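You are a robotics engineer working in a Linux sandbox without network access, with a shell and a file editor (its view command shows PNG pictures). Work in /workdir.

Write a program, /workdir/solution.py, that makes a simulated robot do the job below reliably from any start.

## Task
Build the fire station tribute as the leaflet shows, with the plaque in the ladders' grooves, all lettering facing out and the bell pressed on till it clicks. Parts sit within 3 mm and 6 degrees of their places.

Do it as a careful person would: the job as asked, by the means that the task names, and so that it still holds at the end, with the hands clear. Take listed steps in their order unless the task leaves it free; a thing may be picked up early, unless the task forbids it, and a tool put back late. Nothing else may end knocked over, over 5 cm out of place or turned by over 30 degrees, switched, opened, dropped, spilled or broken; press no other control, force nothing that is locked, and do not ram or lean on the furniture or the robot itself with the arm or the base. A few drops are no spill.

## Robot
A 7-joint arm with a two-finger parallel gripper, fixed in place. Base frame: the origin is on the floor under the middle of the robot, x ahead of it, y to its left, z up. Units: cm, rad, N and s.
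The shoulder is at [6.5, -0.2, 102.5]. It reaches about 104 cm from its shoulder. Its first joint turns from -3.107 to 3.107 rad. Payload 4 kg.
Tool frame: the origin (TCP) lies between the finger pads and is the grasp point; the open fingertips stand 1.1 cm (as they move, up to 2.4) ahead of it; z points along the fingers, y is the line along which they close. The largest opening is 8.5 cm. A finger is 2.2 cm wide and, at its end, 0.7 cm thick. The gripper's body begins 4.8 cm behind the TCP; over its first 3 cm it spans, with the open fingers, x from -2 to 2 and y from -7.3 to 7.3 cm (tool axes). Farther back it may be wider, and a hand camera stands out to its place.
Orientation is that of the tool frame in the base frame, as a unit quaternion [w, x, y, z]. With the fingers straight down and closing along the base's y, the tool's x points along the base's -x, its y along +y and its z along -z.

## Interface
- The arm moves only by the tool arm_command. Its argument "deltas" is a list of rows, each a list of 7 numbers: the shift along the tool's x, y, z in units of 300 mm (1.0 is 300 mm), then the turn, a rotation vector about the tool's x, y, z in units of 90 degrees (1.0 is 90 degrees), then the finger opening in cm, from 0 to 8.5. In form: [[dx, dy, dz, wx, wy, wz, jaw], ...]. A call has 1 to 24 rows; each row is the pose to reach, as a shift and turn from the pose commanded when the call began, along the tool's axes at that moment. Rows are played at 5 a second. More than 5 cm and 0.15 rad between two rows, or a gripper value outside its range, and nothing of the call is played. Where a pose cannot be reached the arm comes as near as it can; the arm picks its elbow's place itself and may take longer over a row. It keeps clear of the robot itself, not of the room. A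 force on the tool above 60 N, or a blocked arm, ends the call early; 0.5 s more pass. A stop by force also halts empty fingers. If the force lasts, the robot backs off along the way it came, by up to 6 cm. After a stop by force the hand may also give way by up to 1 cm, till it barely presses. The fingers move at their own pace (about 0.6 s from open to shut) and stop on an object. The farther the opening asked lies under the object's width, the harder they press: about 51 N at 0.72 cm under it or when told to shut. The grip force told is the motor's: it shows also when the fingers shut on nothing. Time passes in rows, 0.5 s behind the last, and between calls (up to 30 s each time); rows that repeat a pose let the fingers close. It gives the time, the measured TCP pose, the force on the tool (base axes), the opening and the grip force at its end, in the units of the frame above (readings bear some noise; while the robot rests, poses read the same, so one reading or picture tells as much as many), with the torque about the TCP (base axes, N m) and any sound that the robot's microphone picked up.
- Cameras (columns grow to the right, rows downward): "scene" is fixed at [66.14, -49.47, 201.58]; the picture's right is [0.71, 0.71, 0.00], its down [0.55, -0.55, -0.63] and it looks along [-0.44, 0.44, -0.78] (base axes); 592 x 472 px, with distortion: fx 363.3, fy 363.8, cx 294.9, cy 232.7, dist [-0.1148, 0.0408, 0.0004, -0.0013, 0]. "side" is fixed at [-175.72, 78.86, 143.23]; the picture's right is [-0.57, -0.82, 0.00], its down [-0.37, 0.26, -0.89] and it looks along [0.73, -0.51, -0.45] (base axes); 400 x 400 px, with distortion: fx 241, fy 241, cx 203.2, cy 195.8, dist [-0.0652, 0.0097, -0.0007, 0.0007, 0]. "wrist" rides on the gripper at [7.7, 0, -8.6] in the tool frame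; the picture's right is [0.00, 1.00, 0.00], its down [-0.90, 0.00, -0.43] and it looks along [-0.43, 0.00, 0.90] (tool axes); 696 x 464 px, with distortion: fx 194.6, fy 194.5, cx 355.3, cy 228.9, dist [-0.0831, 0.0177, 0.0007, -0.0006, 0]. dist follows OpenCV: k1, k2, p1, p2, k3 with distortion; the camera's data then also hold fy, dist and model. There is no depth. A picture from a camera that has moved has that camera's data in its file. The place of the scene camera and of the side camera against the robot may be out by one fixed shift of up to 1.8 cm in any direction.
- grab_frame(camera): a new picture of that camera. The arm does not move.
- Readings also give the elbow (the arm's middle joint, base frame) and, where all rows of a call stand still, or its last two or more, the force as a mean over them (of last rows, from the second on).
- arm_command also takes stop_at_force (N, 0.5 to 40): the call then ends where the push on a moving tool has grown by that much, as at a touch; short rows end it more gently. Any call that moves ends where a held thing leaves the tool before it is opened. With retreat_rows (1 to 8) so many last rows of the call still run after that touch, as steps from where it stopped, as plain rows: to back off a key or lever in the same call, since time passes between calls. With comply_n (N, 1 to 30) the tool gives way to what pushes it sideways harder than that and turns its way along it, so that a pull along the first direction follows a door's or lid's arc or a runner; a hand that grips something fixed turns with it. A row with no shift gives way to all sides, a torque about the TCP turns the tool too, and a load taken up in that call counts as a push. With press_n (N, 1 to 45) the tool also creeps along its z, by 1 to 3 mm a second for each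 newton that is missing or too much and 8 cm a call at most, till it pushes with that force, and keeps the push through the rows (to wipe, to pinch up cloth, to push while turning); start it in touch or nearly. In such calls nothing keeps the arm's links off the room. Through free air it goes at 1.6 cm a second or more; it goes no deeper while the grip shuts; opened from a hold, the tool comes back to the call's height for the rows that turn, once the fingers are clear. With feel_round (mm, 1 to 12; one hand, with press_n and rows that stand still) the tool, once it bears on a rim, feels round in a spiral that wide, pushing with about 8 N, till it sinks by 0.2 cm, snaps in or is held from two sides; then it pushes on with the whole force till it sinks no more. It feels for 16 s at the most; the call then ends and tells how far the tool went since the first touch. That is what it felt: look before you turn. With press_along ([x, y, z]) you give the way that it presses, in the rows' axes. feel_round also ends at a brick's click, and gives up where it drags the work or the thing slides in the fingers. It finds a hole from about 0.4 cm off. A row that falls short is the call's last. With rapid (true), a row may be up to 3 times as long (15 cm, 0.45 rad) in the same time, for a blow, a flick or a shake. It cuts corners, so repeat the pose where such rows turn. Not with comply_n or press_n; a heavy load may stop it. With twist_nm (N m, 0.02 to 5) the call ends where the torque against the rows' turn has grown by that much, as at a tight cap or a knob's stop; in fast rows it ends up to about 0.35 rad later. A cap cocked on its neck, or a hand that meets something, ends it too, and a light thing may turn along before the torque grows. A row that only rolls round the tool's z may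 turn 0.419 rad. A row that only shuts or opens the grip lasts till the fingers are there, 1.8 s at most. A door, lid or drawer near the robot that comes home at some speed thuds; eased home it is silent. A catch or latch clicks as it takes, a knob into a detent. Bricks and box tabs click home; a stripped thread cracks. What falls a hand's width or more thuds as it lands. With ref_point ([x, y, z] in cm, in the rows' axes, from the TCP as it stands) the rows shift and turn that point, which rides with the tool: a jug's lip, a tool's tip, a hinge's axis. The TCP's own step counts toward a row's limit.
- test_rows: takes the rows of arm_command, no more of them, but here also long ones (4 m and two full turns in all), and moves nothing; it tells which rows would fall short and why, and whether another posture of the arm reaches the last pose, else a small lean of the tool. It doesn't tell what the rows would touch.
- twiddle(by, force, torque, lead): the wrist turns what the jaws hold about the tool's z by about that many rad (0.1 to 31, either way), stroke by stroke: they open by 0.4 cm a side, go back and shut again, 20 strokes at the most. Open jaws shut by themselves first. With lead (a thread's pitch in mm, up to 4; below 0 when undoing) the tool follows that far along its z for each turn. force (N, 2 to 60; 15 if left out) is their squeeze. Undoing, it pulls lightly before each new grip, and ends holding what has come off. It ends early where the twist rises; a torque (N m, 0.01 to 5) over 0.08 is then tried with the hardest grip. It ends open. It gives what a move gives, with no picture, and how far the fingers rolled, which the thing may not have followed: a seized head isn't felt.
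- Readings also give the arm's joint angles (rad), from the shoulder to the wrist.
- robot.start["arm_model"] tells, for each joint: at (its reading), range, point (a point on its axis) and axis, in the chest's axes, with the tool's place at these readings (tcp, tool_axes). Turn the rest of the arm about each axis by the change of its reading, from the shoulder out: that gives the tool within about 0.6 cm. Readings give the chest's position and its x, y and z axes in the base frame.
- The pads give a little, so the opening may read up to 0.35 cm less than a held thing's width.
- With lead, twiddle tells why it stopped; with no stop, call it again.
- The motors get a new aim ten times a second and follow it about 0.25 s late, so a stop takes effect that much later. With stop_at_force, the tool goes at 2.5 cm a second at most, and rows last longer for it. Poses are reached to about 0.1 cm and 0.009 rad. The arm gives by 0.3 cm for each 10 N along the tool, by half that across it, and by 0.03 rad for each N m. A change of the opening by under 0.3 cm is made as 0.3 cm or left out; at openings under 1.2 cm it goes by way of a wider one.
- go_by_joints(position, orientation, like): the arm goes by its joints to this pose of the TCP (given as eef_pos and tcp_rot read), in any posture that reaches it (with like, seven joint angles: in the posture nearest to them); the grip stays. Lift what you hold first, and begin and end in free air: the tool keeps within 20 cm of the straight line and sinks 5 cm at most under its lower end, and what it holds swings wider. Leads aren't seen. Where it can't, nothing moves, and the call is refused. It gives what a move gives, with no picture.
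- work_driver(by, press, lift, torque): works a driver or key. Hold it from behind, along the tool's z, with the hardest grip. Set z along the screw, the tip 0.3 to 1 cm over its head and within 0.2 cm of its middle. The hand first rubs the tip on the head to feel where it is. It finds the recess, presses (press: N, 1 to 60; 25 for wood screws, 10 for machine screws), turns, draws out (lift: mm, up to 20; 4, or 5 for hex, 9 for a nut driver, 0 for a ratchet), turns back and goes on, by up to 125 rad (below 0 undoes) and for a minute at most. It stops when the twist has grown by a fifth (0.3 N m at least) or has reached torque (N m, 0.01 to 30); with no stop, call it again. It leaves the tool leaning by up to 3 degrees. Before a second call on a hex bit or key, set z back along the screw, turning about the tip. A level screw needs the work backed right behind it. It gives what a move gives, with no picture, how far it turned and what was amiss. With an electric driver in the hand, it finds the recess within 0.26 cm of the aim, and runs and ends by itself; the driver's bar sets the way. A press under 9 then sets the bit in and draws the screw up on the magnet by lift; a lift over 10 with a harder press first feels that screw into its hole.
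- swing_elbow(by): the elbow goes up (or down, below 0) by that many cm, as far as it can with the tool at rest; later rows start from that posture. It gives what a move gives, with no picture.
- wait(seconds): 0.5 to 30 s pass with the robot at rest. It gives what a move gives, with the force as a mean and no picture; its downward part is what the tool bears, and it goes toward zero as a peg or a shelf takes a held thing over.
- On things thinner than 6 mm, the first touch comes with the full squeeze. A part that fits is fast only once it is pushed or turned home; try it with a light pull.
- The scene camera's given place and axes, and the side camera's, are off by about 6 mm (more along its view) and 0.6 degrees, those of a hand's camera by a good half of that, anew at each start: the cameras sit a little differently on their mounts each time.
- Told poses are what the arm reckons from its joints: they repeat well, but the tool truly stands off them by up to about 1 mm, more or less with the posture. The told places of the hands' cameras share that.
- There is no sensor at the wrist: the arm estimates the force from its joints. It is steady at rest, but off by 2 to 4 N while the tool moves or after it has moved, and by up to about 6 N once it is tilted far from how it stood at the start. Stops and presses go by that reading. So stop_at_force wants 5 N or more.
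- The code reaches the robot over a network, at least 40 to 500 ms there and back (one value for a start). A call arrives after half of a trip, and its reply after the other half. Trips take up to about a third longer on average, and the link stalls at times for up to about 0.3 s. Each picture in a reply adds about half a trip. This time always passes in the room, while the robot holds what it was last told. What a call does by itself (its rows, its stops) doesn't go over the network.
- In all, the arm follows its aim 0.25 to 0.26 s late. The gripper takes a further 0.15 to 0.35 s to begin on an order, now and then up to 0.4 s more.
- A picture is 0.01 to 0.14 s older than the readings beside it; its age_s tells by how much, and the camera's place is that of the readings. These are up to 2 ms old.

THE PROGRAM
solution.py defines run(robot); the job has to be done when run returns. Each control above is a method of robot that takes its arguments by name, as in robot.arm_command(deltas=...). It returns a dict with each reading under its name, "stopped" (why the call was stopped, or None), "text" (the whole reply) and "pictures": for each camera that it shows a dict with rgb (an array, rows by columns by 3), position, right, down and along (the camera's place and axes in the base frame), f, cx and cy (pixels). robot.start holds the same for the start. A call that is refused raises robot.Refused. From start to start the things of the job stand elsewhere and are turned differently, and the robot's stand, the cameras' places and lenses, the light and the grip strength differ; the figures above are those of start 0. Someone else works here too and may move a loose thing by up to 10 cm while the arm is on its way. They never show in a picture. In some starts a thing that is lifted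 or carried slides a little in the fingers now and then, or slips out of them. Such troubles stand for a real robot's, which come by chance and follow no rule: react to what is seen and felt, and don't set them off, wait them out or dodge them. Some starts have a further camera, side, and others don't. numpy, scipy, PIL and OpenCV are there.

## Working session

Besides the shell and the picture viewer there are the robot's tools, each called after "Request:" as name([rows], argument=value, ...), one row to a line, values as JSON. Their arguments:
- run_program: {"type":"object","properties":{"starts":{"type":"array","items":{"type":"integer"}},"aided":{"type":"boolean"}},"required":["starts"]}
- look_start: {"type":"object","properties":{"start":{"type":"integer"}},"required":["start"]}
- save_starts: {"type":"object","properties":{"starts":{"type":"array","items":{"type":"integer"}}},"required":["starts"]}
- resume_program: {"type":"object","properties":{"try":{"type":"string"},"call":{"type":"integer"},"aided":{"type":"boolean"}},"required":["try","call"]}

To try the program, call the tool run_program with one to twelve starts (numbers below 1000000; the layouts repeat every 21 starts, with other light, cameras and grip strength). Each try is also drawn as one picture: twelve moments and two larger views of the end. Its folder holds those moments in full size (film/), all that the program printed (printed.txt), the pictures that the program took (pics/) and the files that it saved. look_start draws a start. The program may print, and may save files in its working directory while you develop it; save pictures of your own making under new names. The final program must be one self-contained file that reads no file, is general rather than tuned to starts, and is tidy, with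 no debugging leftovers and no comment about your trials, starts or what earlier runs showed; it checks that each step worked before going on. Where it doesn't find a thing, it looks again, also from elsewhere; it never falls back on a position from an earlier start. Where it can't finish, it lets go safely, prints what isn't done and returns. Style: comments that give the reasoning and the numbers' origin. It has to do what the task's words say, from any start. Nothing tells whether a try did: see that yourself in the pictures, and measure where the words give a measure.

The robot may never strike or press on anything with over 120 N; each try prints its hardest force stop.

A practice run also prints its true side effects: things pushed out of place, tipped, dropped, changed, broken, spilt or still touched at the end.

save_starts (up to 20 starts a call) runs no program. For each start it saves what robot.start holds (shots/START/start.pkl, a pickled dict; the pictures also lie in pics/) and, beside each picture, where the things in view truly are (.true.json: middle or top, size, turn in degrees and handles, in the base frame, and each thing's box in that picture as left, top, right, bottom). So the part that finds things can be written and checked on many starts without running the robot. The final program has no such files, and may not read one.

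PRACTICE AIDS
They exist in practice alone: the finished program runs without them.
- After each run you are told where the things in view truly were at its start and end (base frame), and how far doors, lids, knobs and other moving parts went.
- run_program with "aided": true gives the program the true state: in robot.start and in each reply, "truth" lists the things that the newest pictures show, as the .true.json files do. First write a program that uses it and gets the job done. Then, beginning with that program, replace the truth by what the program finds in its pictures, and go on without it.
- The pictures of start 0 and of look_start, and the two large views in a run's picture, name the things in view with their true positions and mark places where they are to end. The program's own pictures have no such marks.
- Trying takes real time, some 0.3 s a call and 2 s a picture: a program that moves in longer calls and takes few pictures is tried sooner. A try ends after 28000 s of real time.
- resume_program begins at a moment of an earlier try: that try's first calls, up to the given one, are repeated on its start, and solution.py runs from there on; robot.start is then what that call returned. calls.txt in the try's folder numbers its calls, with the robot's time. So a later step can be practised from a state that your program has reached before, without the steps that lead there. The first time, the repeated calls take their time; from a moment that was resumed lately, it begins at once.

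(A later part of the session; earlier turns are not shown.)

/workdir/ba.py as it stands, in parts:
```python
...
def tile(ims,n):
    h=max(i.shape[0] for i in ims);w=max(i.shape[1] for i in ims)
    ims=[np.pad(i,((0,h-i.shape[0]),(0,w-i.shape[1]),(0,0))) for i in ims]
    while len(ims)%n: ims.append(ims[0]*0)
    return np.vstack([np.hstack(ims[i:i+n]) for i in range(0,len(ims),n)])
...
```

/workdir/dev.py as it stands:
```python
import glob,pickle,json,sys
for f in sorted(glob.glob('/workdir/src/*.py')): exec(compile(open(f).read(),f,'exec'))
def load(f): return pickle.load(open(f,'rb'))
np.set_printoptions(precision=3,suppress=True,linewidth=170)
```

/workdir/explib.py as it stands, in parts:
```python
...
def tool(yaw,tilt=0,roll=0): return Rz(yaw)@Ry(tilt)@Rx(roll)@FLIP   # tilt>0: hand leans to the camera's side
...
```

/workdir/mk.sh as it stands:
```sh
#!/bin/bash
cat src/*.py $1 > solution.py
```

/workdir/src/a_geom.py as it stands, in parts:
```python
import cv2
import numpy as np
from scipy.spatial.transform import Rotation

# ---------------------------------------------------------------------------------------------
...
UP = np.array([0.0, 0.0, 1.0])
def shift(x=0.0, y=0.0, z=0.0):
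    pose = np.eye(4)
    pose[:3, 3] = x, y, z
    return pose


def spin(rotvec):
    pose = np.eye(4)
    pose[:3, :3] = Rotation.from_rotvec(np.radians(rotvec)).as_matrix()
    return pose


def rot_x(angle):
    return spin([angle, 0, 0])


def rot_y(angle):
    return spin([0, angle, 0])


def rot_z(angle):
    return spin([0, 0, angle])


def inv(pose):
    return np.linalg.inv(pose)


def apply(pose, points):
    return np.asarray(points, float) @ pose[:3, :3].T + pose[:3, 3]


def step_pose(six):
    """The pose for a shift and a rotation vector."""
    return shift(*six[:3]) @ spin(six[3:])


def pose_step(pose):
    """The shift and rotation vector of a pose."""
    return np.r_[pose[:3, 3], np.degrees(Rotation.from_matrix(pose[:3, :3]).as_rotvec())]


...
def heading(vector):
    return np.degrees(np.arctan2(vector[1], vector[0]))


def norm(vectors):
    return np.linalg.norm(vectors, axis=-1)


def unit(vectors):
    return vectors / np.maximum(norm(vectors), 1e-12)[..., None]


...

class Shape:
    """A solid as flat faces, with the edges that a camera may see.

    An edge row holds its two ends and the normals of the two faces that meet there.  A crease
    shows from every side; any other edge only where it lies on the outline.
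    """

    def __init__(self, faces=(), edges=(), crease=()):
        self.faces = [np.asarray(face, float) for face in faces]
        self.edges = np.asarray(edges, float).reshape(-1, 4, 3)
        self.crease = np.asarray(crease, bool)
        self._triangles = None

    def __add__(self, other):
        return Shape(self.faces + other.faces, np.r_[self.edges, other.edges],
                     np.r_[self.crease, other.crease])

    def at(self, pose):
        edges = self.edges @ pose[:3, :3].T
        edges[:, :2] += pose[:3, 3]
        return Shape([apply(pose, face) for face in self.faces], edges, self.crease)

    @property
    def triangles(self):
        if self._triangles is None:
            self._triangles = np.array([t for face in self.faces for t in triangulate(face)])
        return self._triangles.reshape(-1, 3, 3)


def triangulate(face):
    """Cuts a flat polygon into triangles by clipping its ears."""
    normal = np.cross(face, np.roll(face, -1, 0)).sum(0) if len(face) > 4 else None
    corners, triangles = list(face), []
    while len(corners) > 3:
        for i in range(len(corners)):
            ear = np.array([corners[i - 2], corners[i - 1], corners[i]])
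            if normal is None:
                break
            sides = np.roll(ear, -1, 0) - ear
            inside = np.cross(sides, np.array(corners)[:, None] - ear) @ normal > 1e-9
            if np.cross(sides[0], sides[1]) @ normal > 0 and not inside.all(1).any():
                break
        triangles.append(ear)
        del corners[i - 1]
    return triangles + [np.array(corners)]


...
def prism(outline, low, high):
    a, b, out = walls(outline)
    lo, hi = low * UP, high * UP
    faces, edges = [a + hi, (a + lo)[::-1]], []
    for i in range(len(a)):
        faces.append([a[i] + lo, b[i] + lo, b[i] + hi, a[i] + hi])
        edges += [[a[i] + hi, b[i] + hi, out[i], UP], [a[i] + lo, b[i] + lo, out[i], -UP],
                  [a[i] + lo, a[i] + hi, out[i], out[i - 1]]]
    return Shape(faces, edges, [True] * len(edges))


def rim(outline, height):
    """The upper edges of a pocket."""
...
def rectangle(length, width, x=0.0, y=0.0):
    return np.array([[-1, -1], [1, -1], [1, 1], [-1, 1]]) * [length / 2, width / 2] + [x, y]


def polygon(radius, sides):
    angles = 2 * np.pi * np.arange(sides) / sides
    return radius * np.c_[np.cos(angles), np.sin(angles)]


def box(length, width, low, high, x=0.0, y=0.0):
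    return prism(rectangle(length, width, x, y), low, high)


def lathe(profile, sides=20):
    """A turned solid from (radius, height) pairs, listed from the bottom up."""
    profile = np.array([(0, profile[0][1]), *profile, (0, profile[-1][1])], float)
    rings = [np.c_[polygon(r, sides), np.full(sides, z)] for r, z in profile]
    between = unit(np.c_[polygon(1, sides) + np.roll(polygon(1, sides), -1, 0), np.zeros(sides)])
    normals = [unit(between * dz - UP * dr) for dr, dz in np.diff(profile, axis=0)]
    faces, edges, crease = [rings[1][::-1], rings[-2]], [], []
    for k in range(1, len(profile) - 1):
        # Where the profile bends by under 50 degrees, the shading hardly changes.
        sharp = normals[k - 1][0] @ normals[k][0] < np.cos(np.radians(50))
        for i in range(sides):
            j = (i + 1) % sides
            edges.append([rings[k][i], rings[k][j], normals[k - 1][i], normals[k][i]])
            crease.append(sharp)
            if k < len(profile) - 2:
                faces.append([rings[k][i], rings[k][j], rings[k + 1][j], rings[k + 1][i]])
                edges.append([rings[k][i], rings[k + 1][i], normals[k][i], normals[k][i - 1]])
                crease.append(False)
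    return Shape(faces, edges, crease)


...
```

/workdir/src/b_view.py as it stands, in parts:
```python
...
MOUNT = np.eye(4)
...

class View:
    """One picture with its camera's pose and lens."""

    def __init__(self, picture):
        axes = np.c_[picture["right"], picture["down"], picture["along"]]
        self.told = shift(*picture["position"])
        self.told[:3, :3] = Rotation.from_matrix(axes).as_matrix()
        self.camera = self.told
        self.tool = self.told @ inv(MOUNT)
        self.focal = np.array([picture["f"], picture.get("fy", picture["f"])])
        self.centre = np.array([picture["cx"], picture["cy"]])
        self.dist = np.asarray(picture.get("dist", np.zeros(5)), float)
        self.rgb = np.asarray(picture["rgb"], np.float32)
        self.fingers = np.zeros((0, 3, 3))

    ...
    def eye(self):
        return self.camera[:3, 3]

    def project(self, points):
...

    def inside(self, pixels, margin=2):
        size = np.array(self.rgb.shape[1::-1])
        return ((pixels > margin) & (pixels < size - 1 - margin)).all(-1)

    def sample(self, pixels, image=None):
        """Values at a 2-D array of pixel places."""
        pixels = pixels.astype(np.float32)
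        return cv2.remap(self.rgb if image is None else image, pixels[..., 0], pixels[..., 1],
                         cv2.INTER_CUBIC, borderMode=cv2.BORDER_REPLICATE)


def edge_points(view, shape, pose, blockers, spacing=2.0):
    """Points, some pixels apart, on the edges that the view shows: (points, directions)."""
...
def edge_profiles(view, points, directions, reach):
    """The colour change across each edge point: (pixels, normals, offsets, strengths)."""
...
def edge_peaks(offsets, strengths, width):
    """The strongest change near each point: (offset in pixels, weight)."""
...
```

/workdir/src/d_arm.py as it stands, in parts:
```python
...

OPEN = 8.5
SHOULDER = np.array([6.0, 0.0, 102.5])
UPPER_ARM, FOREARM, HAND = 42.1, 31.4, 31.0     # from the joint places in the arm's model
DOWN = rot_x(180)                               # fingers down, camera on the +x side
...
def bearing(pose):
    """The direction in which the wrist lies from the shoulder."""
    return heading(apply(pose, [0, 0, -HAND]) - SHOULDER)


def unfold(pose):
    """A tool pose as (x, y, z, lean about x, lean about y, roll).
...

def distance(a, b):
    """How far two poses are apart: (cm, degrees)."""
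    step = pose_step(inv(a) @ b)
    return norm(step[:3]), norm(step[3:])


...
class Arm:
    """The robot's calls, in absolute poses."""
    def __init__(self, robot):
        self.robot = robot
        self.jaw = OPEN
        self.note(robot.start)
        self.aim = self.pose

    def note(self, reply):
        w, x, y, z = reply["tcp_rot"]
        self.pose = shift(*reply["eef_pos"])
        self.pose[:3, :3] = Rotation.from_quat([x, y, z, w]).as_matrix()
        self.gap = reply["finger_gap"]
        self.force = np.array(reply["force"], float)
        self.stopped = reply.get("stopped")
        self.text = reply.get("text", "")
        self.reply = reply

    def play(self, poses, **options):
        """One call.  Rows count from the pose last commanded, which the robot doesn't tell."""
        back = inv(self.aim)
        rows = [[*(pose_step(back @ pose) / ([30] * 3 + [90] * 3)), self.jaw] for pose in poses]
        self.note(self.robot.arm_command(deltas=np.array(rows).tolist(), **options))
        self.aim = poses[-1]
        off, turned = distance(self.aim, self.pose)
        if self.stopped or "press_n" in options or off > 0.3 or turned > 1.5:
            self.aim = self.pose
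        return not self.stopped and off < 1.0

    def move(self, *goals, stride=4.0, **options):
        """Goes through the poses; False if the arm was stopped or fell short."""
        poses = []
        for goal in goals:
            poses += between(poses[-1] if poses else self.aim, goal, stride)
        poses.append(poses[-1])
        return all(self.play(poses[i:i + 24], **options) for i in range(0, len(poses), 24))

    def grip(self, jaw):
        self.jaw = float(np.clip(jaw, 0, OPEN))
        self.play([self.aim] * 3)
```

View /workdir/runs/008_start6/film.png

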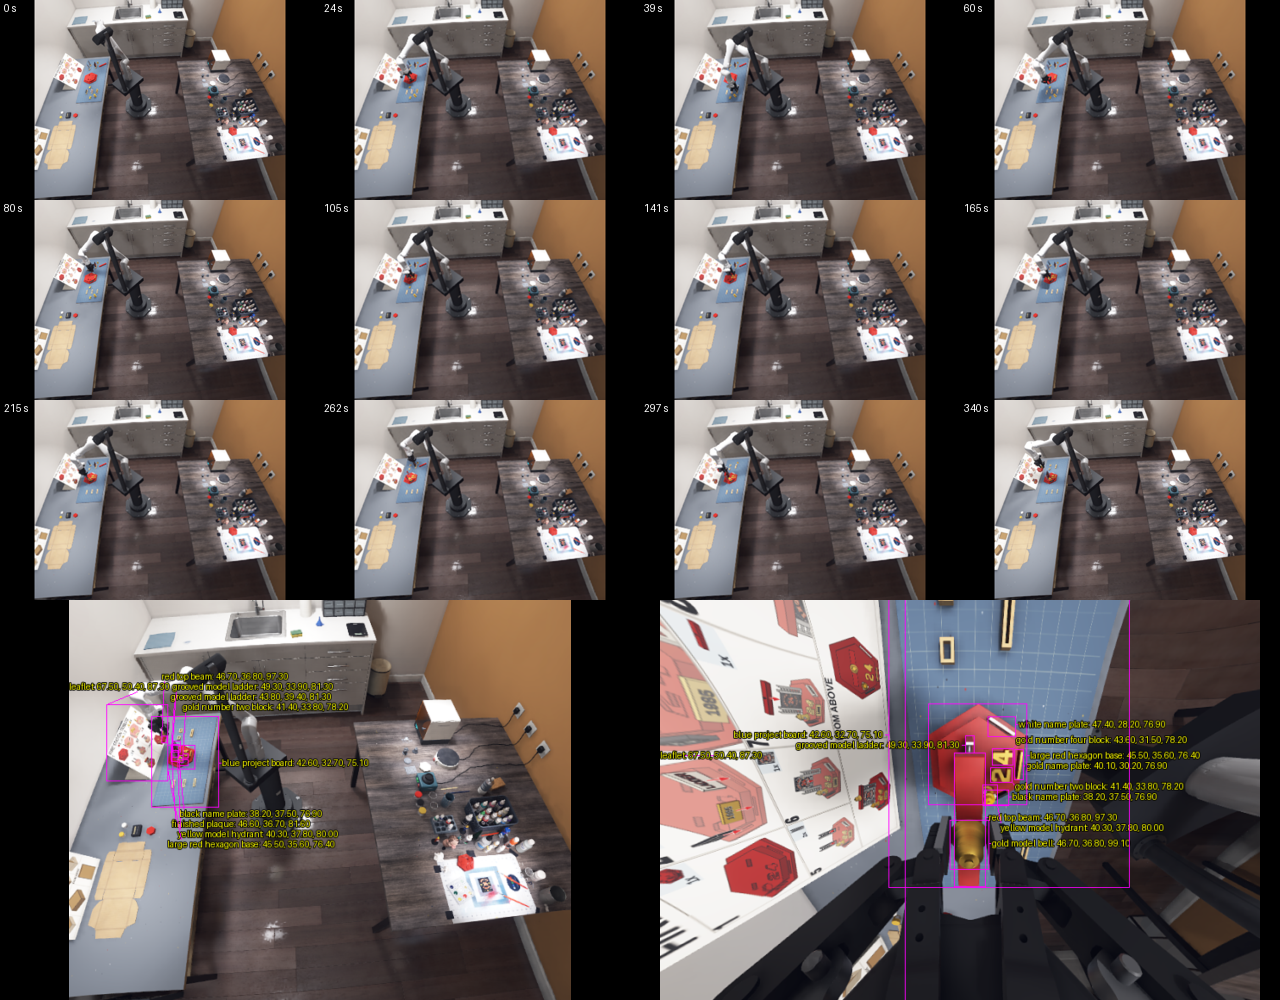

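```bash
cd /workdir; cat > t8.py <<'E'
from ba import *
ims=[]
for n in ['gold','black','two','four','hyd','ladl','ladr','plaque','beam','bell']:
    for k in ['grip','hover']:
        d=load(f'runs/008_start6/{n}_{k}.pkl'); im=d['pic']['rgb'][120:380,235:475,::-1]
        ims.append(cv2.resize(im,None,fx=1.45,fy=1.45,interpolation=cv2.INTER_CUBIC))
cv2.imwrite('pics/m.png',tile(ims,5))
E
python t8.py
```

```text
(no output)
```

View /workdir/pics/m.png

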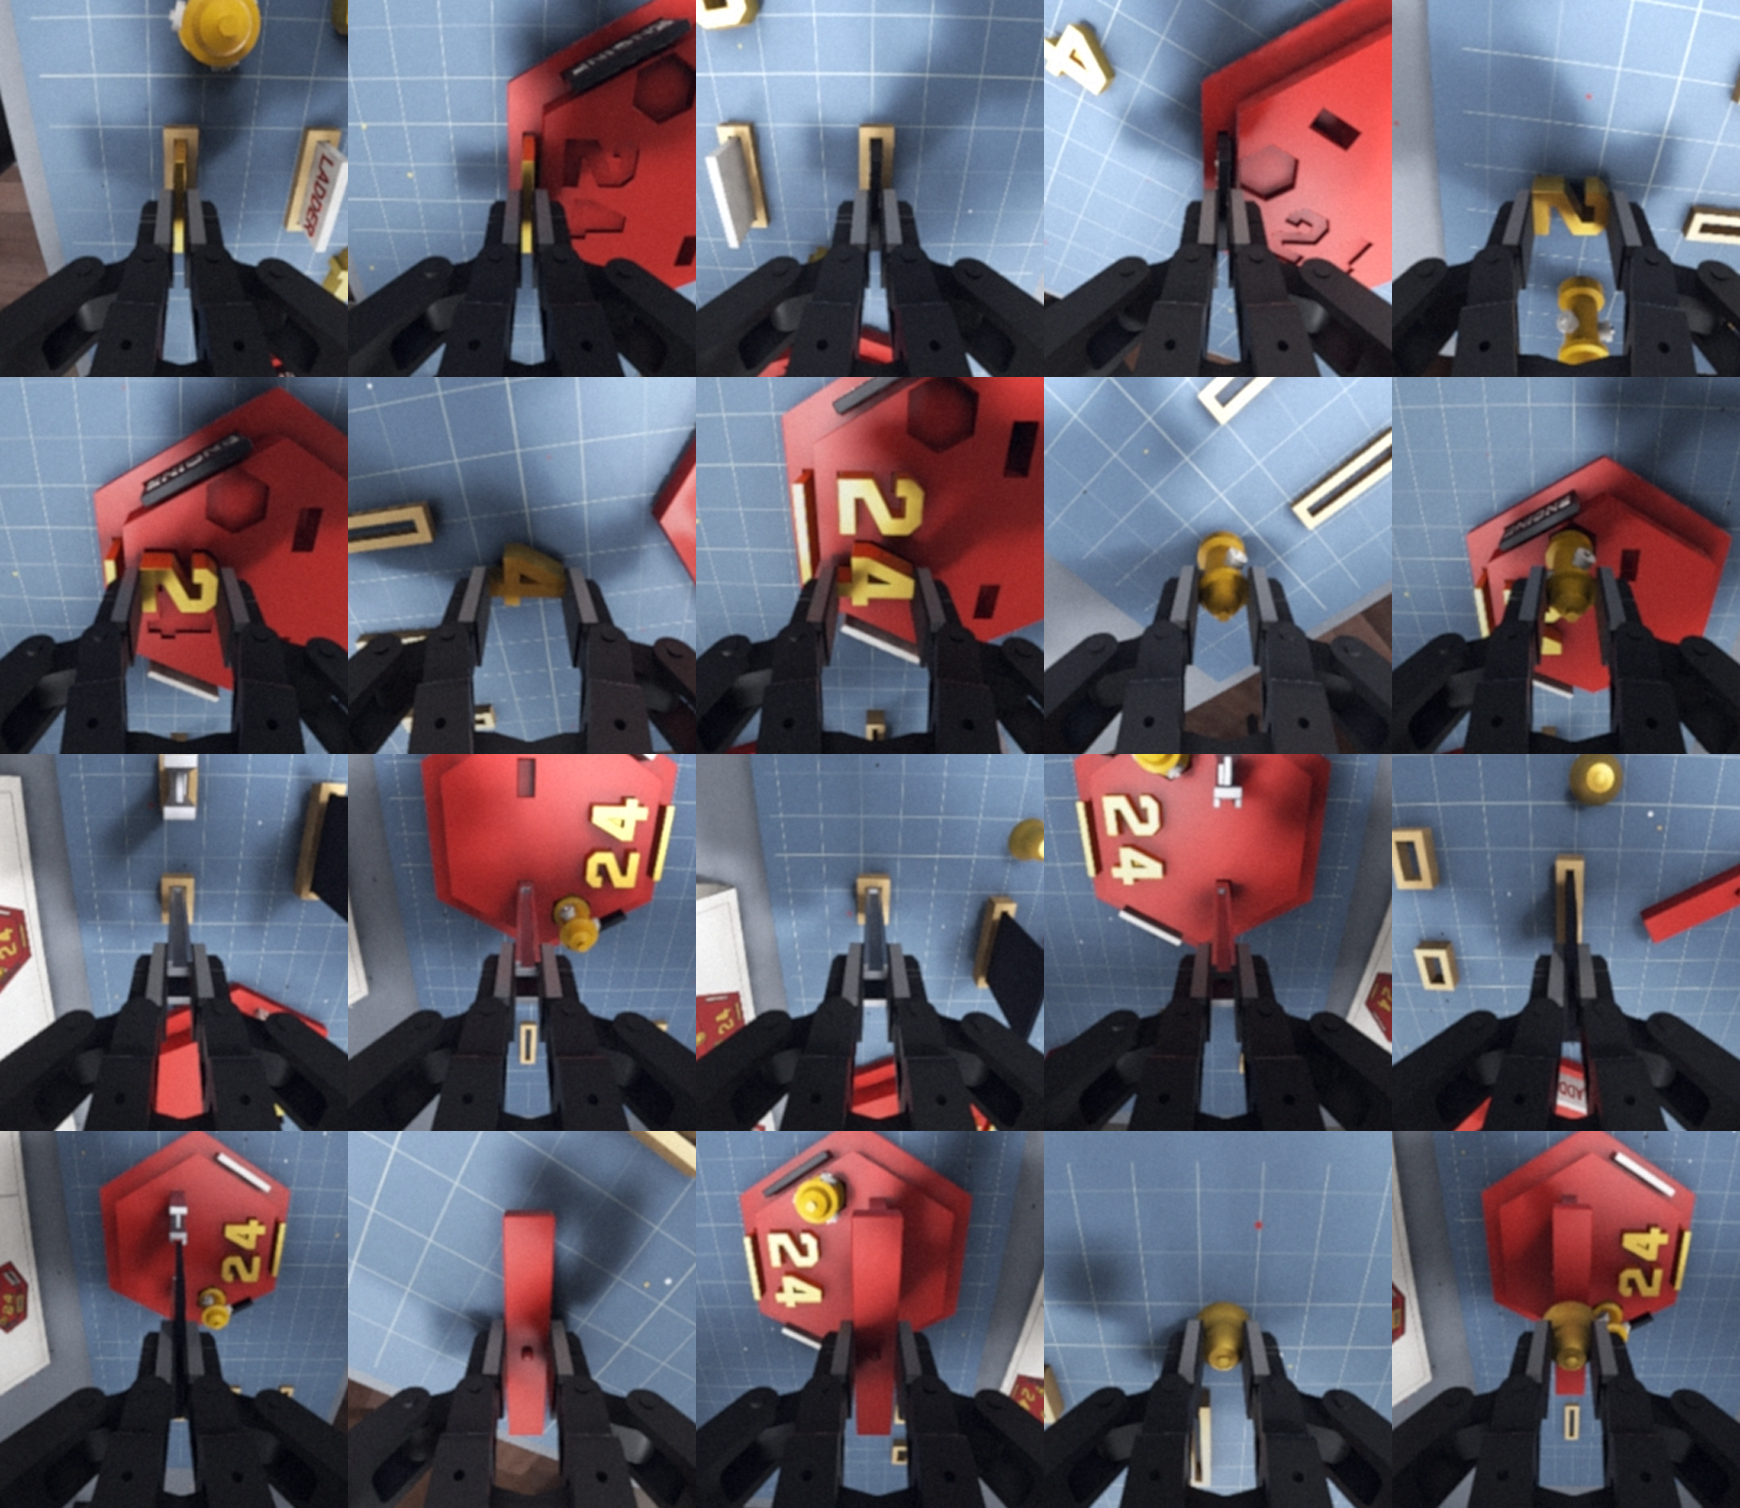

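```bash
cd /workdir; cat > t8.py <<'E'
from ba import *
import glob,os
E=[]
for f in sorted(glob.glob('runs/008_start6/*.pkl'),key=os.path.getmtime):
    d=load(f); v=View(d['pic'])
    e=np.r_[d['pose'][:3,3]-v.tool[:3,3], pose_step(inv(v.tool)@d['pose'])[3:]]
    E.append(e)
E=np.array(E); print(E[::5]); print(E.mean(0),E.std(0))
print({k:v for k,v in d['pic'].items() if k!='rgb'})
E
python t8.py; cat t3.py | head -60; ls t*.py
```

```text
[[-0.003 -0.044 -0.016  0.127  0.062 -0.148]
 [-0.032 -0.012 -0.007  0.069  0.05  -0.135]
 [ 0.035 -0.087  0.002 -0.124 -0.045 -0.16 ]
 [ 0.041 -0.086 -0.005 -0.028 -0.147 -0.118]
 [ 0.024 -0.097 -0.062  0.031 -0.058 -0.14 ]
 [ 0.049 -0.142 -0.004  0.011 -0.05  -0.049]
 [ 0.031 -0.087 -0.04  -0.136 -0.086 -0.156]
 [ 0.041 -0.127 -0.025 -0.08  -0.073 -0.104]
 [ 0.019 -0.127  0.012 -0.046  0.001 -0.099]
 [ 0.031 -0.072 -0.009  0.098 -0.061 -0.11 ]
 [ 0.051 -0.101 -0.035 -0.111 -0.052 -0.031]]
[ 0.021 -0.086  0.002  0.011 -0.027 -0.12 ] [0.021 0.029 0.023 0.069 0.057 0.055]
{'position': array([52.13, 31.48, 98.26]), 'right': array([-0.709, -0.706, -0.   ]), 'down': array([-0.636,  0.639,  0.433]), 'along': array([-0.305,  0.307, -0.902]), 'f': 194.6, 'cx': 355.3, 'cy': 228.9, 'fy': 194.5, 'dist': array([-0.083,  0.018,  0.001, -0.001,  0.   ]), 'model': 'radial', 'age_s': 0.026}
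from ba import *
run='runs/006_start6'
views=[View(load(f'{run}/b{i}.pkl')['pic']) for i in range(9)]
names='cx cy cz rx ry rz x y z yaw'.split()
sh=prism(polygon(10,6),0,1.2)+prism(polygon(8,6),1.2,3)+rim(rectangle(2.27,1.08,3.9,1.6),3)+rim(rectangle(2.27,1.08,-3.9,1.6),3)
def build(x):
    for v in views: v.camera=v.tool@shift(*x[:3])@MOUNT@spin(x[3:6])
    return sh,shift(*x[6:9])@rot_z(x[9])
x=adjust(views,build,[0,0,0,0,0,0,45.45,35.55,74.9,-45],[1]*10,names,widths=(10,6,4,2.5,1.5,1,1))
pickle.dump((shift(*x[:3])@MOUNT@spin(x[3:6]),build(x)[1]),open('cal6.pkl','wb'))
t1.py
t2.py
t3.py
t4.py
t5.py
t6.py
t7.py
t8.py
tab.py
```

```bash
cd /workdir; python - <<'E'
import re
s=open('src/a_geom.py').read()
s=s.replace('''import cv2
import numpy as np
from scipy.spatial.transform import Rotation
''','''from functools import cached_property, lru_cache

import cv2
import numpy as np
from scipy.spatial import ConvexHull
from scipy.spatial.transform import Rotation
''')
s=s.replace('''def rot_x(angle):
    return spin([angle, 0, 0])


def rot_y(angle):
    return spin([0, angle, 0])


def rot_z(angle):
    return spin([0, 0, angle])
''','''def rot_x(angle):
    return spin([angle, 0, 0])


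def rot_y(angle):
    return spin([0, angle, 0])


def rot_z(angle):
    return spin([0, 0, angle])
''')
a=s.index('class Shape:'); b=s.index('def triangulate')
s=s[:a]+'''class Shape:
    """A solid as flat faces, with the edges that a camera may see and convex blocks round it.

    An edge row holds its two ends and the normals of the two faces that meet there.  A crease
    shows from every side; any other edge only where it lies on the outline.  A block is given
    by its corners.
    """

    def __init__(self, faces=(), edges=(), crease=(), blocks=()):
        self.faces = [np.asarray(face, float) for face in faces]
        self.edges = np.asarray(edges, float).reshape(-1, 4, 3)
        self.crease = np.asarray(crease, bool)
        self.blocks = list(blocks)

    def __add__(self, other):
        return Shape(self.faces + other.faces, np.r_[self.edges, other.edges],
                     np.r_[self.crease, other.crease], self.blocks + other.blocks)

    def at(self, pose):
        edges = self.edges @ pose[:3, :3].T
        edges[:, :2] += pose[:3, 3]
        return Shape([apply(pose, face) for face in self.faces], edges, self.crease,
                     [apply(pose, block) for block in self.blocks])

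    @cached_property
    def triangles(self):
        return np.array([t for face in self.faces for t in triangulate(face)]).reshape(-1, 3, 3)

    @cached_property
    def corners(self):
        return np.concatenate(self.blocks)

    @cached_property
    def planes(self):
        """The blocks' face planes in one table, and the row where each block begins."""
        tables = [np.unique(ConvexHull(block).equations.round(4), axis=0) for block in self.blocks]
        return np.concatenate(tables), np.cumsum([0] + [len(t) for t in tables[:-1]])

    def outside(self, points):
        """How far, at least, each point lies outside; below 0 inside."""
        planes, starts = self.planes
        heights = planes[:, :3] @ points.T + planes[:, 3:]
        return np.maximum.reduceat(heights, starts).min(0)

    @lru_cache(None)
    def skin(self, spacing):
        """Points all over the surface, edges and corners among them."""
        points = []
        for a, b, c in self.triangles:
            count = int(np.ceil(max(norm(b - a), norm(c - b), norm(a - c)) / spacing))
            i, j = np.triu_indices(count + 1)
            points.append(a + np.outer(i, b - a) / count + np.outer(count - j, c - a) / count)
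        points = np.concatenate(points)
        # Of those that share a cell, the one farthest from the middle is kept.
        points = points[np.argsort(-norm(points - self.corners.mean(0)))]
        return points[np.unique(np.round(points / spacing), axis=0, return_index=True)[1]]


'''+s[b:]
s=s.replace('''    return Shape(faces, edges, [True] * len(edges))


def rim''','''    return Shape(faces, edges, [True] * len(edges), [np.r_[a + lo, a + hi]])


def rim''')
s=s.replace('''    return Shape(faces, edges, crease)
''','''    blocks = [np.r_[low, high] for low, high in zip(rings, rings[1:]) if high[0, 2] > low[0, 2]]
    return Shape(faces, edges, crease, blocks)
''')
s=s.replace("def lathe(profile, sides=20)","def lathe(profile, sides=16)")
open('src/a_geom.py','w').write(s)

s=open('src/b_view.py').read()
s=s.replace('''    def inside(self''','''    def rays(self, pixels):
        lens = np.array([[self.focal[0], 0, self.centre[0]], [0, self.focal[1], self.centre[1]],
                         [0, 0, 1]])
        flat = cv2.undistortPoints(np.array(pixels, float).reshape(-1, 1, 2), lens, self.dist)
        return np.c_[flat[:, 0], np.ones(len(flat))] @ self.camera[:3, :3].T

    def inside(self''')
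s=s.replace("self.fingers = np.zeros((0, 3, 3))","self.fingers = NOTHING")
s=s.replace('''

class View:''','''NOTHING = np.zeros((0, 3, 3))


class View:''')
s+='''

def adjust(views, shape, poses_of, spread, widths, blockers=NOTHING):
    """Fits numbers x, each about 0 with the given spread, till the shape's edges meet the views'.

    poses_of(x) gives the shape's pose for each view.  Each round looks for edges within one of
    the widths (pixels).  Returns x and the share of the edge points that were met.
    """
    spread = np.maximum(spread, 1e-4)
    x, met = np.zeros(len(spread)), 0.0
    for width in widths:
        found = {}
        for i, (view, pose) in enumerate(zip(views, poses_of(x))):
            points, directions = edge_points(view, shape, pose, blockers)
            if len(points):
                pixels, normals, offsets, strengths = edge_profiles(
                    view, apply(pose, points), directions @ pose[:3, :3].T, 2 * width + 1)
                offset, weight = edge_peaks(offsets, strengths, width)
                found[i] = points, pixels + normals * offset[:, None], normals, weight
        if not found:
            return x, 0.0

        def errors(x):
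            poses = poses_of(x)
            return np.concatenate([((views[i].project(apply(poses[i], points)) - seen) * across)
                                   .sum(1) for i, (points, seen, across, _) in found.items()])

        weights = np.concatenate([entry[3] for entry in found.values()])
        error = errors(x)
        slopes = np.array([(errors(x + 1e-3 * e) - error) / 1e-3 for e in np.eye(len(x))]).T
        step = np.zeros(len(x))
        for _ in range(8):
            # Cauchy weights shed wrong edges; a right one is good to about a pixel.
            trust = weights / (1 + ((error + slopes @ step) / (0.35 * width)) ** 2)
            step = -np.linalg.solve(slopes.T @ (slopes * trust[:, None]) + np.diag(spread ** -2),
                                    slopes.T @ (trust * error) + x / spread ** 2)
        x = x + step
        met = np.mean(weights * np.exp(-((error + slopes @ step) / 0.8) ** 2))
    return x, met


def fit(views, shape, pose, spread, widths=(3, 2, 1, 1), blockers=NOTHING, frame=None):
    """The pose refined by the views, and the share of edges met.

    The spread tells how far it may shift and turn in the frame: by default level, at the shape.
    """
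    frame = shift(*pose[:3, 3]) if frame is None else frame
    local = inv(frame) @ pose
    x, met = adjust(views, shape, lambda x: [frame @ step_pose(x) @ local] * len(views),
                    spread, widths, blockers)
    return frame @ step_pose(x) @ local, met
'''
open('src/b_view.py','w').write(s)
E
cat > src/c_parts.py <<'E'


# ---------------------------------------------------------------------------------------------
# The kit.  Sizes were measured by fitting these shapes to close pictures of the parts.  A part's
# origin is the middle of its underside; x runs along it, and its lettering faces -y.  The
# base's frame has its origin on the board under the base's middle, and -y is the front.
# ---------------------------------------------------------------------------------------------

TWO = [(-1.2, -1.7), (1.2, -1.7), (1.2, -1.0), (-0.4, -1.0), (-0.4, -0.75), (1.2, 0.12),
       (1.2, 1.2), (0.7, 1.7), (-0.7, 1.7), (-1.2, 1.2), (-1.2, 0.6), (-0.46, 0.6),
       (-0.46, 1.0), (0.48, 1.0), (0.48, 0.5), (-1.2, -0.33)]
FOUR = [(0.05, -1.7), (0.8, -1.7), (0.8, -1.0), (1.25, -1.0), (1.25, -0.3), (0.8, -0.3),
        (0.8, 1.7), (-0.15, 1.7), (-1.25, -0.3), (-1.25, -1.0), (0.05, -1.0)]
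FOUR_EYE = [(-0.5, -0.3), (0.05, -0.3), (0.05, 0.8)]

PLATE = box(5, 0.5, 0, 3)
PLAQUE = box(6.1, 0.4, 0, 7.4)
BEAM = box(11.2, 1.8, 0, 1.4) + lathe([(0.25, 1.4), (0.25, 2.0)], 8)
BELL = lathe([(1.4, 0), (1.33, 0.25), (1.06, 0.6), (0.94, 1.0), (0.92, 1.5), (0.86, 2.0),
              (0.68, 2.3), (0.28, 2.62), (0.28, 2.75)])
BARREL = lathe([(1.3, 0), (1.3, 0.72), (0.87, 0.85), (0.87, 3.8), (1.22, 3.8), (1.22, 3.92),
                (0.87, 4.05), (0.69, 4.73), (0.25, 5.05), (0.25, 5.5)])
NOZZLE = lathe([(0.33, 0.87), (0.33, 1.1), (0.45, 1.1), (0.45, 1.47), (0.13, 1.62)], 8)
NOZZLES = sum((NOZZLE.at(shift(z=2.7) @ rot_z(a) @ rot_x(90)) for a in (0, 120, 240)), Shape())
# A ladder's groove lies between the two ribs, on its +x side.
LADDER = (box(0.39, 1, 0, 9.6, x=-0.905)
          + prism([(0.4, -0.5), (1.1, -0.5), (1.1, -0.3), (0.76, -0.3), (0.76, 0.3), (1.1, 0.3),
                   (1.1, 0.5), (0.4, 0.5)], 0, 9.6))

TIER = 3.0                                      # the height of the base's upper face
BASE = prism(polygon(10, 6), 0, 1.2) + prism(polygon(8, 6), 1.2, TIER)
POCKETS = sum([rim(rectangle(5.145, 0.66, y=-7.57), 1.2).at(rot_z(a)) for a in (-60, 0, 60)]
              + [rim(rectangle(2.27, 1.08, x, 1.6), TIER) for x in (-3.9, 3.9)],
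              rim(polygon(1.567, 6) + (-5.2, -1.8), TIER))
E
cat > src/d_hand.py <<'E'


# ---------------------------------------------------------------------------------------------
# The gripper, in the tool frame: from its description and its outline in the hand camera
# ---------------------------------------------------------------------------------------------

OPEN = 8.5


def tip_ahead(gap):
    """The fingers swing on 5.75 cm links, so their tips come forward as they close."""
    return np.sqrt(5.75 ** 2 - (gap / 2 - 0.57) ** 2) - 3.3


def slab(outline, half):
    """A convex (y, z) outline, drawn out along x."""
    outline = np.array(outline, float)
    return prism(outline[ConvexHull(outline).vertices], -half, half).at(rot_z(90) @ rot_x(90))


@lru_cache(None)
def pads(gap):
    y, tip = gap / 2, tip_ahead(gap)
    pad = slab([(y, tip), (y + 0.7, tip), (y + 0.7, tip - 3.75), (y, tip - 3.75)], 1.1)
    return pad + pad.at(rot_z(180))


@lru_cache(None)
def links(gap):
    y, tip = gap / 2, tip_ahead(gap)
    finger = (slab([(y + 0.7, tip - 1.5), (y + 1.3, tip - 2), (y + 3.15, tip - 4.9),
                    (y + 2.9, tip - 5.6), (y + 0.2, tip - 4.9), (y + 0.2, tip - 3.8)], 1.35)
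              + slab([(y + 0.2, tip - 4.2), (y + 1.3, tip - 4.2), (1.9, -8), (0.7, -8)], 1.95)
              + slab([(y + 2, tip - 5), (y + 3.15, tip - 5), (6.9, -8.5), (3, -8.5)], 1.35))
    return finger + finger.at(rot_z(180)) + box(4, 4.4, -8, -4.8) + box(7.5, 5, -8.5, -6.5)


# What lies behind the fingers: the wrist, and a generous box round the camera and its bracket.
WRIST = lathe([(5, -34), (5, -8.5)], 10) + box(9, 6, -14, -7.3, x=6)


@lru_cache(None)
def hand_points(gap):
    return np.r_[pads(gap).skin(0.25), links(gap).skin(0.6), WRIST.skin(1.5)]
E
mv src/d_arm.py src/e_arm.py
python - <<'E'
s=open('/workdir/src/e_arm.py').read()
s=s.replace("OPEN = 8.5\n","")
open('/workdir/src/e_arm.py','w').write(s)
E
cat > t8.py <<'E'
from dev import *
import glob,os,time
t=time.time(); print(len(hand_points(3.4)),len(pads(3.4).skin(.25)),len(links(3.4).skin(.6)),len(BARREL.skin(.3)),len(BARREL.planes[0]),time.time()-t)
D=[load(f) for f in sorted(glob.glob('runs/008_start6/*.pkl'),key=os.path.getmtime) if any(k in f for k in('hover','_in','_out'))][:24]
D6=[load(f'runs/006_start6/b{i}.pkl') for i in range(9)]
for d in D6: d['pose']=shift(*d['p']); d['pose'][:3,:3]=d['R']
for mode in ('told','read','mix'):
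    V=[]
    for d in D6+D:
        v=View(d['pic']); g=round(d['gap'],1); 
        if mode=='read': v.tool=d['pose']
        if mode=='mix': v.tool=v.tool@step_pose(.5*pose_step(inv(v.tool)@d['pose']))
        v.camera=v.tool@MOUNT
        v.fingers=apply(v.tool,(pads(g)+links(g)).triangles); V.append(v)
    B=shift(45.45,35.56,74.9)@rot_z(-45)
    t=time.time()
    def poses(x):
        m=inv(step_pose(x[:6])); b=B@step_pose(x[6:])
        return [v.camera@m@inv(v.camera)@b for v in V[:9]]
    x,met=adjust(V[:9],BASE+POCKETS,poses,[.5]*3+[.7]*3+[2,2,2,.05,.05,5],(10,6,4,2.5,1.5,1,1))
    print(mode,x,met,time.time()-t)
    B=B@step_pose(x[6:]); E=[]
    for v in V:
        v.camera=v.camera@step_pose(x[:6])
        p,m=fit([v],BASE+POCKETS,B,[.2,.2,.2,0,0,.5],(2,1,1)); E.append(np.r_[pose_step(inv(B)@p),m])
    E=np.array(E); print(E[:9].std(0),'\n',E[9:].mean(0),E[9:].std(0))
E
python t8.py
```

```text
2608 760 1268 518 144 0.04233860969543457
told [-0.143 -0.061  0.29  -0.067 -0.217 -0.576 -0.101  0.184 -0.08   0.06  -0.014 -0.043] 0.6232751497594498 0.7456979751586914
[0.013 0.014 0.023 0.    0.    0.051 0.05 ] 
 [-0.01  -0.003  0.008 -0.    -0.    -0.016  0.596] [0.02  0.016 0.024 0.    0.    0.043 0.044]
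read [-0.172 -0.07   0.314 -0.155 -0.133 -0.675 -0.049  0.13  -0.105  0.018 -0.014  0.2  ] 0.6020149239548298 0.7011888027191162
[0.026 0.016 0.026 0.    0.    0.088 0.052] 
 [ 0.002 -0.003  0.025 -0.    -0.    -0.005  0.59 ] [0.036 0.028 0.024 0.    0.    0.056 0.044]
mix [-0.16  -0.066  0.3   -0.115 -0.166 -0.63  -0.076  0.156 -0.092  0.04  -0.005  0.082] 0.6218090296770779 0.7005941867828369
[0.018 0.011 0.022 0.    0.    0.069 0.051] 
 [-0.004 -0.002  0.019 -0.    -0.    -0.005  0.593] [0.024 0.016 0.021 0.    0.    0.045 0.044]
```

```bash
cd /workdir; python - <<'E'
s=open('src/b_view.py').read()
s=s.replace('''def adjust(views, shape, poses_of, spread, widths, blockers=NOTHING):
    """Fits numbers x, each about 0 with the given spread, till the shape's edges meet the views'.

    poses_of(x) gives the shape's pose for each view.  Each round looks for edges within one of
    the widths (pixels).  Returns x and the share of the edge points that were met.
    """
    spread = np.maximum(spread, 1e-4)
''','''def adjust(sightings, poses_of, spread, widths, blockers=NOTHING):
    """Fits numbers x, each about 0 with the given spread, till shapes meet the pictures' edges.

    A sighting is a view and a shape; poses_of(x) gives the shape's pose for each.  Each round
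    looks for edges within one of the widths (pixels).  Returns x and the share of edges met.
    """
    views, spread = [view for view, _ in sightings], np.maximum(spread, 1e-4)
''')
s=s.replace("for i, (view, pose) in enumerate(zip(views, poses_of(x))):","for i, ((view, shape), pose) in enumerate(zip(sightings, poses_of(x))):")
s=s.replace('''    x, met = adjust(views, shape, lambda x: [frame @ step_pose(x) @ local] * len(views),
                    spread, widths, blockers)''','''    x, met = adjust([(view, shape) for view in views],
                    lambda x: [frame @ step_pose(x) @ local] * len(views), spread, widths, blockers)''')
s=s.replace("        self.fingers = NOTHING\n","        self.gap, self.fingers = None, NOTHING\n")
open('src/b_view.py','w').write(s)

s=open('src/e_arm.py').read()
s=s.replace('''def distance(a, b):''','''def within_reach(pose):
    """Whether the arm, with its elbow up, can take this pose with its joints off their stops."""
    wrist = apply(pose, [0, 0, -HAND]) - SHOULDER
    span = norm(wrist)
    if not 25 < span < UPPER_ARM + FOREARM - 0.5:
        return False
    dip = np.arccos((span ** 2 + FOREARM ** 2 - UPPER_ARM ** 2) / (2 * span * FOREARM))
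    along = wrist / span
    forearm = (np.cos(dip) * along - np.sin(dip) * unit(UP - along * along[2])) @ pose[:3, :3]
    # The sixth joint stops at 117 degrees and is singular at 0; the seventh stops at 178.
    bend = np.degrees(np.arccos(forearm[2]))
    return 20 < bend < 112 and max(abs(heading(forearm)), abs(unfold(pose)[5])) < 162


def drawn_in(pose):
    """The pose, brought toward the robot as far as needed to reach it."""
    inward = unit((SHOULDER - pose[:3, 3]) * [1, 1, 0])
    options = (shift(*inward * pull) @ pose for pull in np.arange(0, 40, 0.5))
    return next((option for option in options if within_reach(option)), None)


def distance(a, b):''')
s=s.replace('''        self.jaw = OPEN
        self.note''','''        self.jaw = OPEN
        self.fix = np.eye(4)
        self.note''')
s=s.replace('''        self.pose = shift(*reply["eef_pos"])
        self.pose[:3, :3] = Rotation.from_quat([x, y, z, w]).as_matrix()
''','''        self.pose = self.fix @ shift(*reply["eef_pos"]) @ spin(
            Rotation.from_quat([x, y, z, w]).as_rotvec(degrees=True))
''')
s=s.replace('''    def play(self''','''    def picture(self):
        """A hand picture.  Its camera pose is finer than the readings, which are tied to it."""
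        view = View(self.robot.grab_frame(camera="wrist")["pictures"]["wrist"])
        change = view.tool @ inv(self.pose)
        self.fix, self.pose, self.aim = change @ self.fix, view.tool, change @ self.aim
        view.gap = round(min(max(self.gap, 0), OPEN), 1)
        view.fingers = apply(view.tool, (pads(view.gap) + links(view.gap)).triangles)
        return view

    def play(self''')
s=s.replace("poses.append(poses[-1])","poses += [poses[-1]] * 2")
open('src/e_arm.py','w').write(s)
E
cat > src/f_base.py <<'E'


# ---------------------------------------------------------------------------------------------
# Finding the base, and calibrating the hand camera on it
# ---------------------------------------------------------------------------------------------

def spot_base(view):
    """A red hexagon on blue, ranged by its known size: (score, pose up to sixths of a turn)."""
    red, green, blue = cv2.GaussianBlur(view.rgb, (0, 0), 0.7).transpose(2, 0, 1)
    mask = (red > 1.7 * np.maximum(green, blue)) & (red > 40)
    best = 0.0, None
    for contour in cv2.findContours(mask.astype(np.uint8), cv2.RETR_EXTERNAL,
                                    cv2.CHAIN_APPROX_NONE)[0]:
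        rays = view.rays(contour[:, 0])
        if cv2.contourArea(contour) < 120 or rays[:, 2].max() > -0.1:
            continue
        outline = cv2.convexHull((rays[:, :2] / -rays[:, 2:]).astype(np.float32))
        sums = cv2.moments(outline)
        middle = np.array([sums["m10"], sums["m01"]]) / sums["m00"]
        # The hexagon covers 260 square cm, and its outline lies about 1 cm over the board.
        drop = np.sqrt(265 / sums["m00"])
        spokes = (rays[:, :2] / -rays[:, 2:] - middle) * drop
        sixth = (norm(spokes) ** 8 * np.exp(6j * np.arctan2(spokes[:, 1], spokes[:, 0]))).sum()
        pose = (shift(*view.eye + np.r_[middle * drop, -drop - 1])
                @ rot_z(np.degrees(np.angle(sixth)) / 6))
        ring = view.project(apply(pose, np.c_[polygon(13, 36), np.zeros(36)]))
        colours = view.sample(ring[None])[0]
        on_blue = np.mean((colours[:, 2] > 1.1 * colours[:, 0]) & view.inside(ring))
        score = on_blue * min(1, 11 / norm(spokes).max()) ** 3
        if norm(pose[:3, 3] - SHOULDER) < 100 and pose[2, 3] > 50 and score > best[0]:
            best = score, pose
    return best


def look_pose(point, height, roll=0, lean=0):
    """A tool pose at that height over the point, with the camera above the point."""
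    yaw = heading(point - SHOULDER) + roll
    return drawn_in(shift(*point) @ rot_z(yaw) @ shift(-6, 0, height) @ rot_y(lean) @ DOWN)


def find_base(arm):
    """The base's rough pose, or None.  The hand stays at least as high as it starts."""
    level = arm.pose[2, 3]
    hints = [spot_base(View(picture)) for picture in arm.robot.start["pictures"].values()]
    spots = [pose[:3, 3] for score, pose in sorted(hints, key=lambda h: -h[0]) if score > 0.3]
    spots += [apply(rot_z(bearing(arm.pose) + turn), [55, 0, level - 35])
              for turn in (0, 35, -35, 70, -70)]
    for spot in spots:
        for _ in range(3):
            arm.move(look_pose(spot, max(level - spot[2], 24)))
            view = arm.picture()
            score, pose = spot_base(view)
            if score < 0.3:
                break
            spot = pose[:3, 3]
            pose, met = fit([view], BASE, pose, [1, 1, 2, 0, 0, 8], (8, 5, 3, 2, 1))
            # The outline repeats every 60 degrees; the pockets tell which side is the front.
            sides = sorted((fit([view], POCKETS, pose @ rot_z(turn), [0.1] * 3 + [0, 0, 0.5],
                                (1.5, 1), apply(pose, BASE.triangles))[1], turn)
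                           for turn in range(0, 360, 60))
            if met > 0.3 and sides[-1][0] > 1.2 * sides[-2][0]:
                return pose @ rot_z(sides[-1][1])
            spot = spot + np.random.default_rng(len(spots)).uniform(-4, 4, 3) * [1, 1, 0]
    return None


def calibration_views(arm, base):
    """Pictures of the base from all round: turning tells the camera's mounting from the base's
    place, and leaning and the fingers' outline tell its height."""
    views, outward = [], heading(base[:3, 3] - SHOULDER)
    for roll, lean, height, jaw in ((0, 0, 15, 8.5), (-140, 0, 9, 8.5), (-70, 20, 9, 3.0),
                                    (0, -25, 9, 3.0), (70, 20, 9, 0.0), (140, 0, 9, 8.5)):
        arm.jaw = jaw
        arm.move(drawn_in(base @ shift(z=height) @ rot_z(outward + roll - heading(base[:3, 0]))
                          @ shift(-1.5) @ rot_y(lean) @ DOWN))
        views.append(arm.picture())
    return views


def calibrate(views, base):
    """The camera's offset from its told pose, the base's pose, and the share of edges met."""
    def poses_of(x):
        offset = inv(step_pose(x[:6]))
        moves = [view.told @ offset @ inv(view.told) for view in views]
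        return ([move @ base @ step_pose(x[6:]) for move in moves]
                + [move @ view.tool for move, view in zip(moves, views)])

    sightings = ([(view, BASE + POCKETS) for view in views]
                 + [(view, pads(view.gap)) for view in views])
    # The description allows the camera about 4 mm and 0.4 degrees; the board lies level.
    x, met = adjust(sightings, poses_of, [0.4] * 6 + [1, 1, 2, 0.02, 0.02, 3],
                    (12, 8, 5, 3, 2, 1, 1))
    return step_pose(x[:6]), base @ step_pose(x[6:]), met


def survey_views(arm, base):
    """Pictures of the whole board from its front and back, well above the 9.6 cm ladders."""
    views = []
    for x, y in ((0, -17), (-15, -17), (-31, -15), (-31, 3), (-14, 5), (14, 5), (31, 3),
                 (31, -15), (15, -17)):
        arm.move(look_pose(apply(base, [x, y, 0]), 15))
        views.append(arm.picture())
    return views
E
cat > exp3.py <<'E'


def run(robot):
    import pickle
    np.set_printoptions(precision=3,suppress=True,linewidth=170)
    arm=Arm(robot)
    base=find_base(arm)
    print('rough',pose_step(base))
    cal=calibration_views(arm,base)
    off,base2,met=calibrate(cal,base)
    print('cal',pose_step(off),pose_step(base2),met)
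    arm.move(look_pose(base2[:3,3],15))
    sur=survey_views(arm,base2)
    truth=robot.grab_frame(camera='scene').get('truth')
    def pack(v): return dict(v.__dict__,rgb=v.rgb.astype(np.uint8))
    pickle.dump(dict(cal=[pack(v) for v in cal],sur=[pack(v) for v in sur],off=off,base=base2,rough=base,truth=truth,fix=arm.fix),open('survey.pkl','wb'))
E
./mk.sh exp3.py
cat > t8.py <<'E'
from dev import *
for s in range(20):
    d=load(f'shots/{s}/start.pkl')
    print(s,[(k[:2],round(sc,2),None if p is None else pose_step(p)[[0,1,2,5]].round(0)) for k,pic in d['pictures'].items() for sc,p in [spot_base(View(pic))]])
E
python t8.py
```

```text
0 [('sc', np.float64(1.0), array([50., 48., 72., 15.])), ('wr', np.float64(0.78), array([49., 46., 74., 15.])), ('si', 0.0, None)]
1 [('sc', np.float64(0.97), array([50., 37., 71., 15.])), ('wr', np.float64(0.86), array([45., 42., 76., 15.])), ('si', 0.0, None)]
2 [('sc', np.float64(0.89), array([51., 45., 75., 14.])), ('wr', np.float64(0.86), array([50., 47., 74., 14.])), ('si', 0.0, None)]
3 [('sc', np.float64(0.92), array([54., 51., 71., 15.])), ('wr', np.float64(0.57), array([ 56.,  45.,  75., -28.])), ('si', np.float64(0.6), array([56., 47., 76., 15.]))]
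4 [('sc', np.float64(1.0), array([54., 39., 72., 15.])), ('wr', np.float64(0.97), array([53., 36., 74., 15.])), ('si', np.float64(0.75), array([55., 46., 70., 23.]))]
5 [('sc', np.float64(0.53), array([35., 42., 84., 10.])), ('wr', np.float64(0.97), array([46., 43., 74., 15.])), ('si', np.float64(0.06), array([-62.,  60.,  96.,   6.]))]
6 [('sc', np.float64(1.0), array([52., 37., 71., 16.])), ('wr', np.float64(0.69), array([46., 35., 76., 19.])), ('si', np.float64(0.97), array([44., 38., 69., 15.]))]
7 [('sc', np.float64(0.69), array([38., 39., 81., 12.])), ('wr', np.float64(0.92), array([45., 35., 75., 16.])), ('si', 0.0, None)]
8 [('sc', np.float64(1.0), array([58., 42., 73., 15.])), ('wr', np.float64(0.89), array([60., 42., 75., 15.])), ('si', np.float64(0.5), array([27., 46., 81., 16.]))]
9 [('sc', np.float64(0.72), array([40., 54., 60., 15.])), ('wr', np.float64(0.81), array([41., 45., 76., 15.])), ('si', np.float64(0.38), array([ 32.,  44.,  80., -16.]))]
10 [('sc', np.float64(0.78), array([46., 44., 80., 14.])), ('wr', np.float64(0.92), array([49., 45., 76., 16.])), ('si', 0.0, None)]
11 [('sc', np.float64(0.86), array([47., 43., 73., 11.])), ('wr', np.float64(0.83), array([45., 42., 75., 15.])), ('si', np.float64(0.78), array([53., 38., 72., 14.]))]
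12 [('sc', np.float64(0.81), array([50., 44., 76., 15.])), ('wr', np.float64(0.89), array([50., 45., 74., 14.])), ('si', 0.0, None)]
13 [('sc', np.float64(0.64), array([49., 36., 75., 15.])), ('wr', np.float64(0.61), array([46., 35., 75., 15.])), ('si', np.float64(0.05), array([23., 42., 82., 24.]))]
14 [('sc', np.float64(0.72), array([37., 48., 77., 14.])), ('wr', np.float64(0.92), array([42., 45., 75., 15.])), ('si', 0.0, None)]
15 [('sc', np.float64(0.78), array([45., 50., 77., 15.])), ('wr', np.float64(0.78), array([45., 49., 75., 15.])), ('si', 0.0, None)]
16 [('sc', np.float64(0.72), array([52., 46., 72., 17.])), ('wr', np.float64(0.78), array([49., 46., 75., 15.])), ('si', np.float64(0.58), array([53., 44., 74., 21.]))]
17 [('sc', np.float64(0.81), array([42., 46., 75., 15.])), ('wr', np.float64(0.89), array([42., 46., 74., 15.])), ('si', np.float64(0.23), array([14., 43., 81., -4.]))]
18 [('sc', np.float64(0.97), array([50., 49., 73., 15.])), ('wr', np.float64(0.89), array([50., 46., 74., 13.])), ('si', 0.0, None)]
19 [('sc', np.float64(1.0), array([55., 40., 72., 15.])), ('wr', np.float64(0.83), array([56., 39., 74., 15.])), ('si', np.float64(0.5), array([46., 40., 80.,  1.]))]
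```

```bash
cd /workdir; python - <<'E'
s=open('src/e_arm.py').read()
s=s.replace('''        self.stopped = reply''','''        self.last_joint = np.degrees(reply["joint angles"][6])
        self.stopped = reply''')
s=s.replace('''    def grip(self''','''    def unwind(self):
        """Near half a turn a pose doesn't tell which way the last joint is wound; its reading does."""
        if abs(self.last_joint) > 140:
            steps = np.sign(self.last_joint) * np.arange(8, 57, 8)
            self.play([self.aim @ rot_z(step) for step in steps])

    def grip(self''')
open('src/e_arm.py','w').write(s)
s=open('exp3.py').read()
s=s.replace("    base=find_base","    arm.unwind()\n    base=find_base")
open('exp3.py','w').write(s)
E
./mk.sh exp3.py
cat > t8.py <<'E'
from dev import *
class R: pass
for s in range(20):
    r=R(); r.start=load(f'shots/{s}/start.pkl'); a=Arm(r); print(s,round(a.last_joint),round(unfold(a.pose)[5]),end=' | ')
E
python t8.py
```

```text
0 111 111 | 1 138 -178 | 2 140 148 | 3 94 93 | 4 141 151 | 5 115 116 | 6 -152 -169 | 7 -164 -168 | 8 129 127 | 9 139 -177 | 10 137 -178 | 11 100 100 | 12 116 116 | 13 155 178 | 14 145 166 | 15 96 96 | 16 146 160 | 17 128 127 | 18 122 122 | 19 107 106 | 
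```

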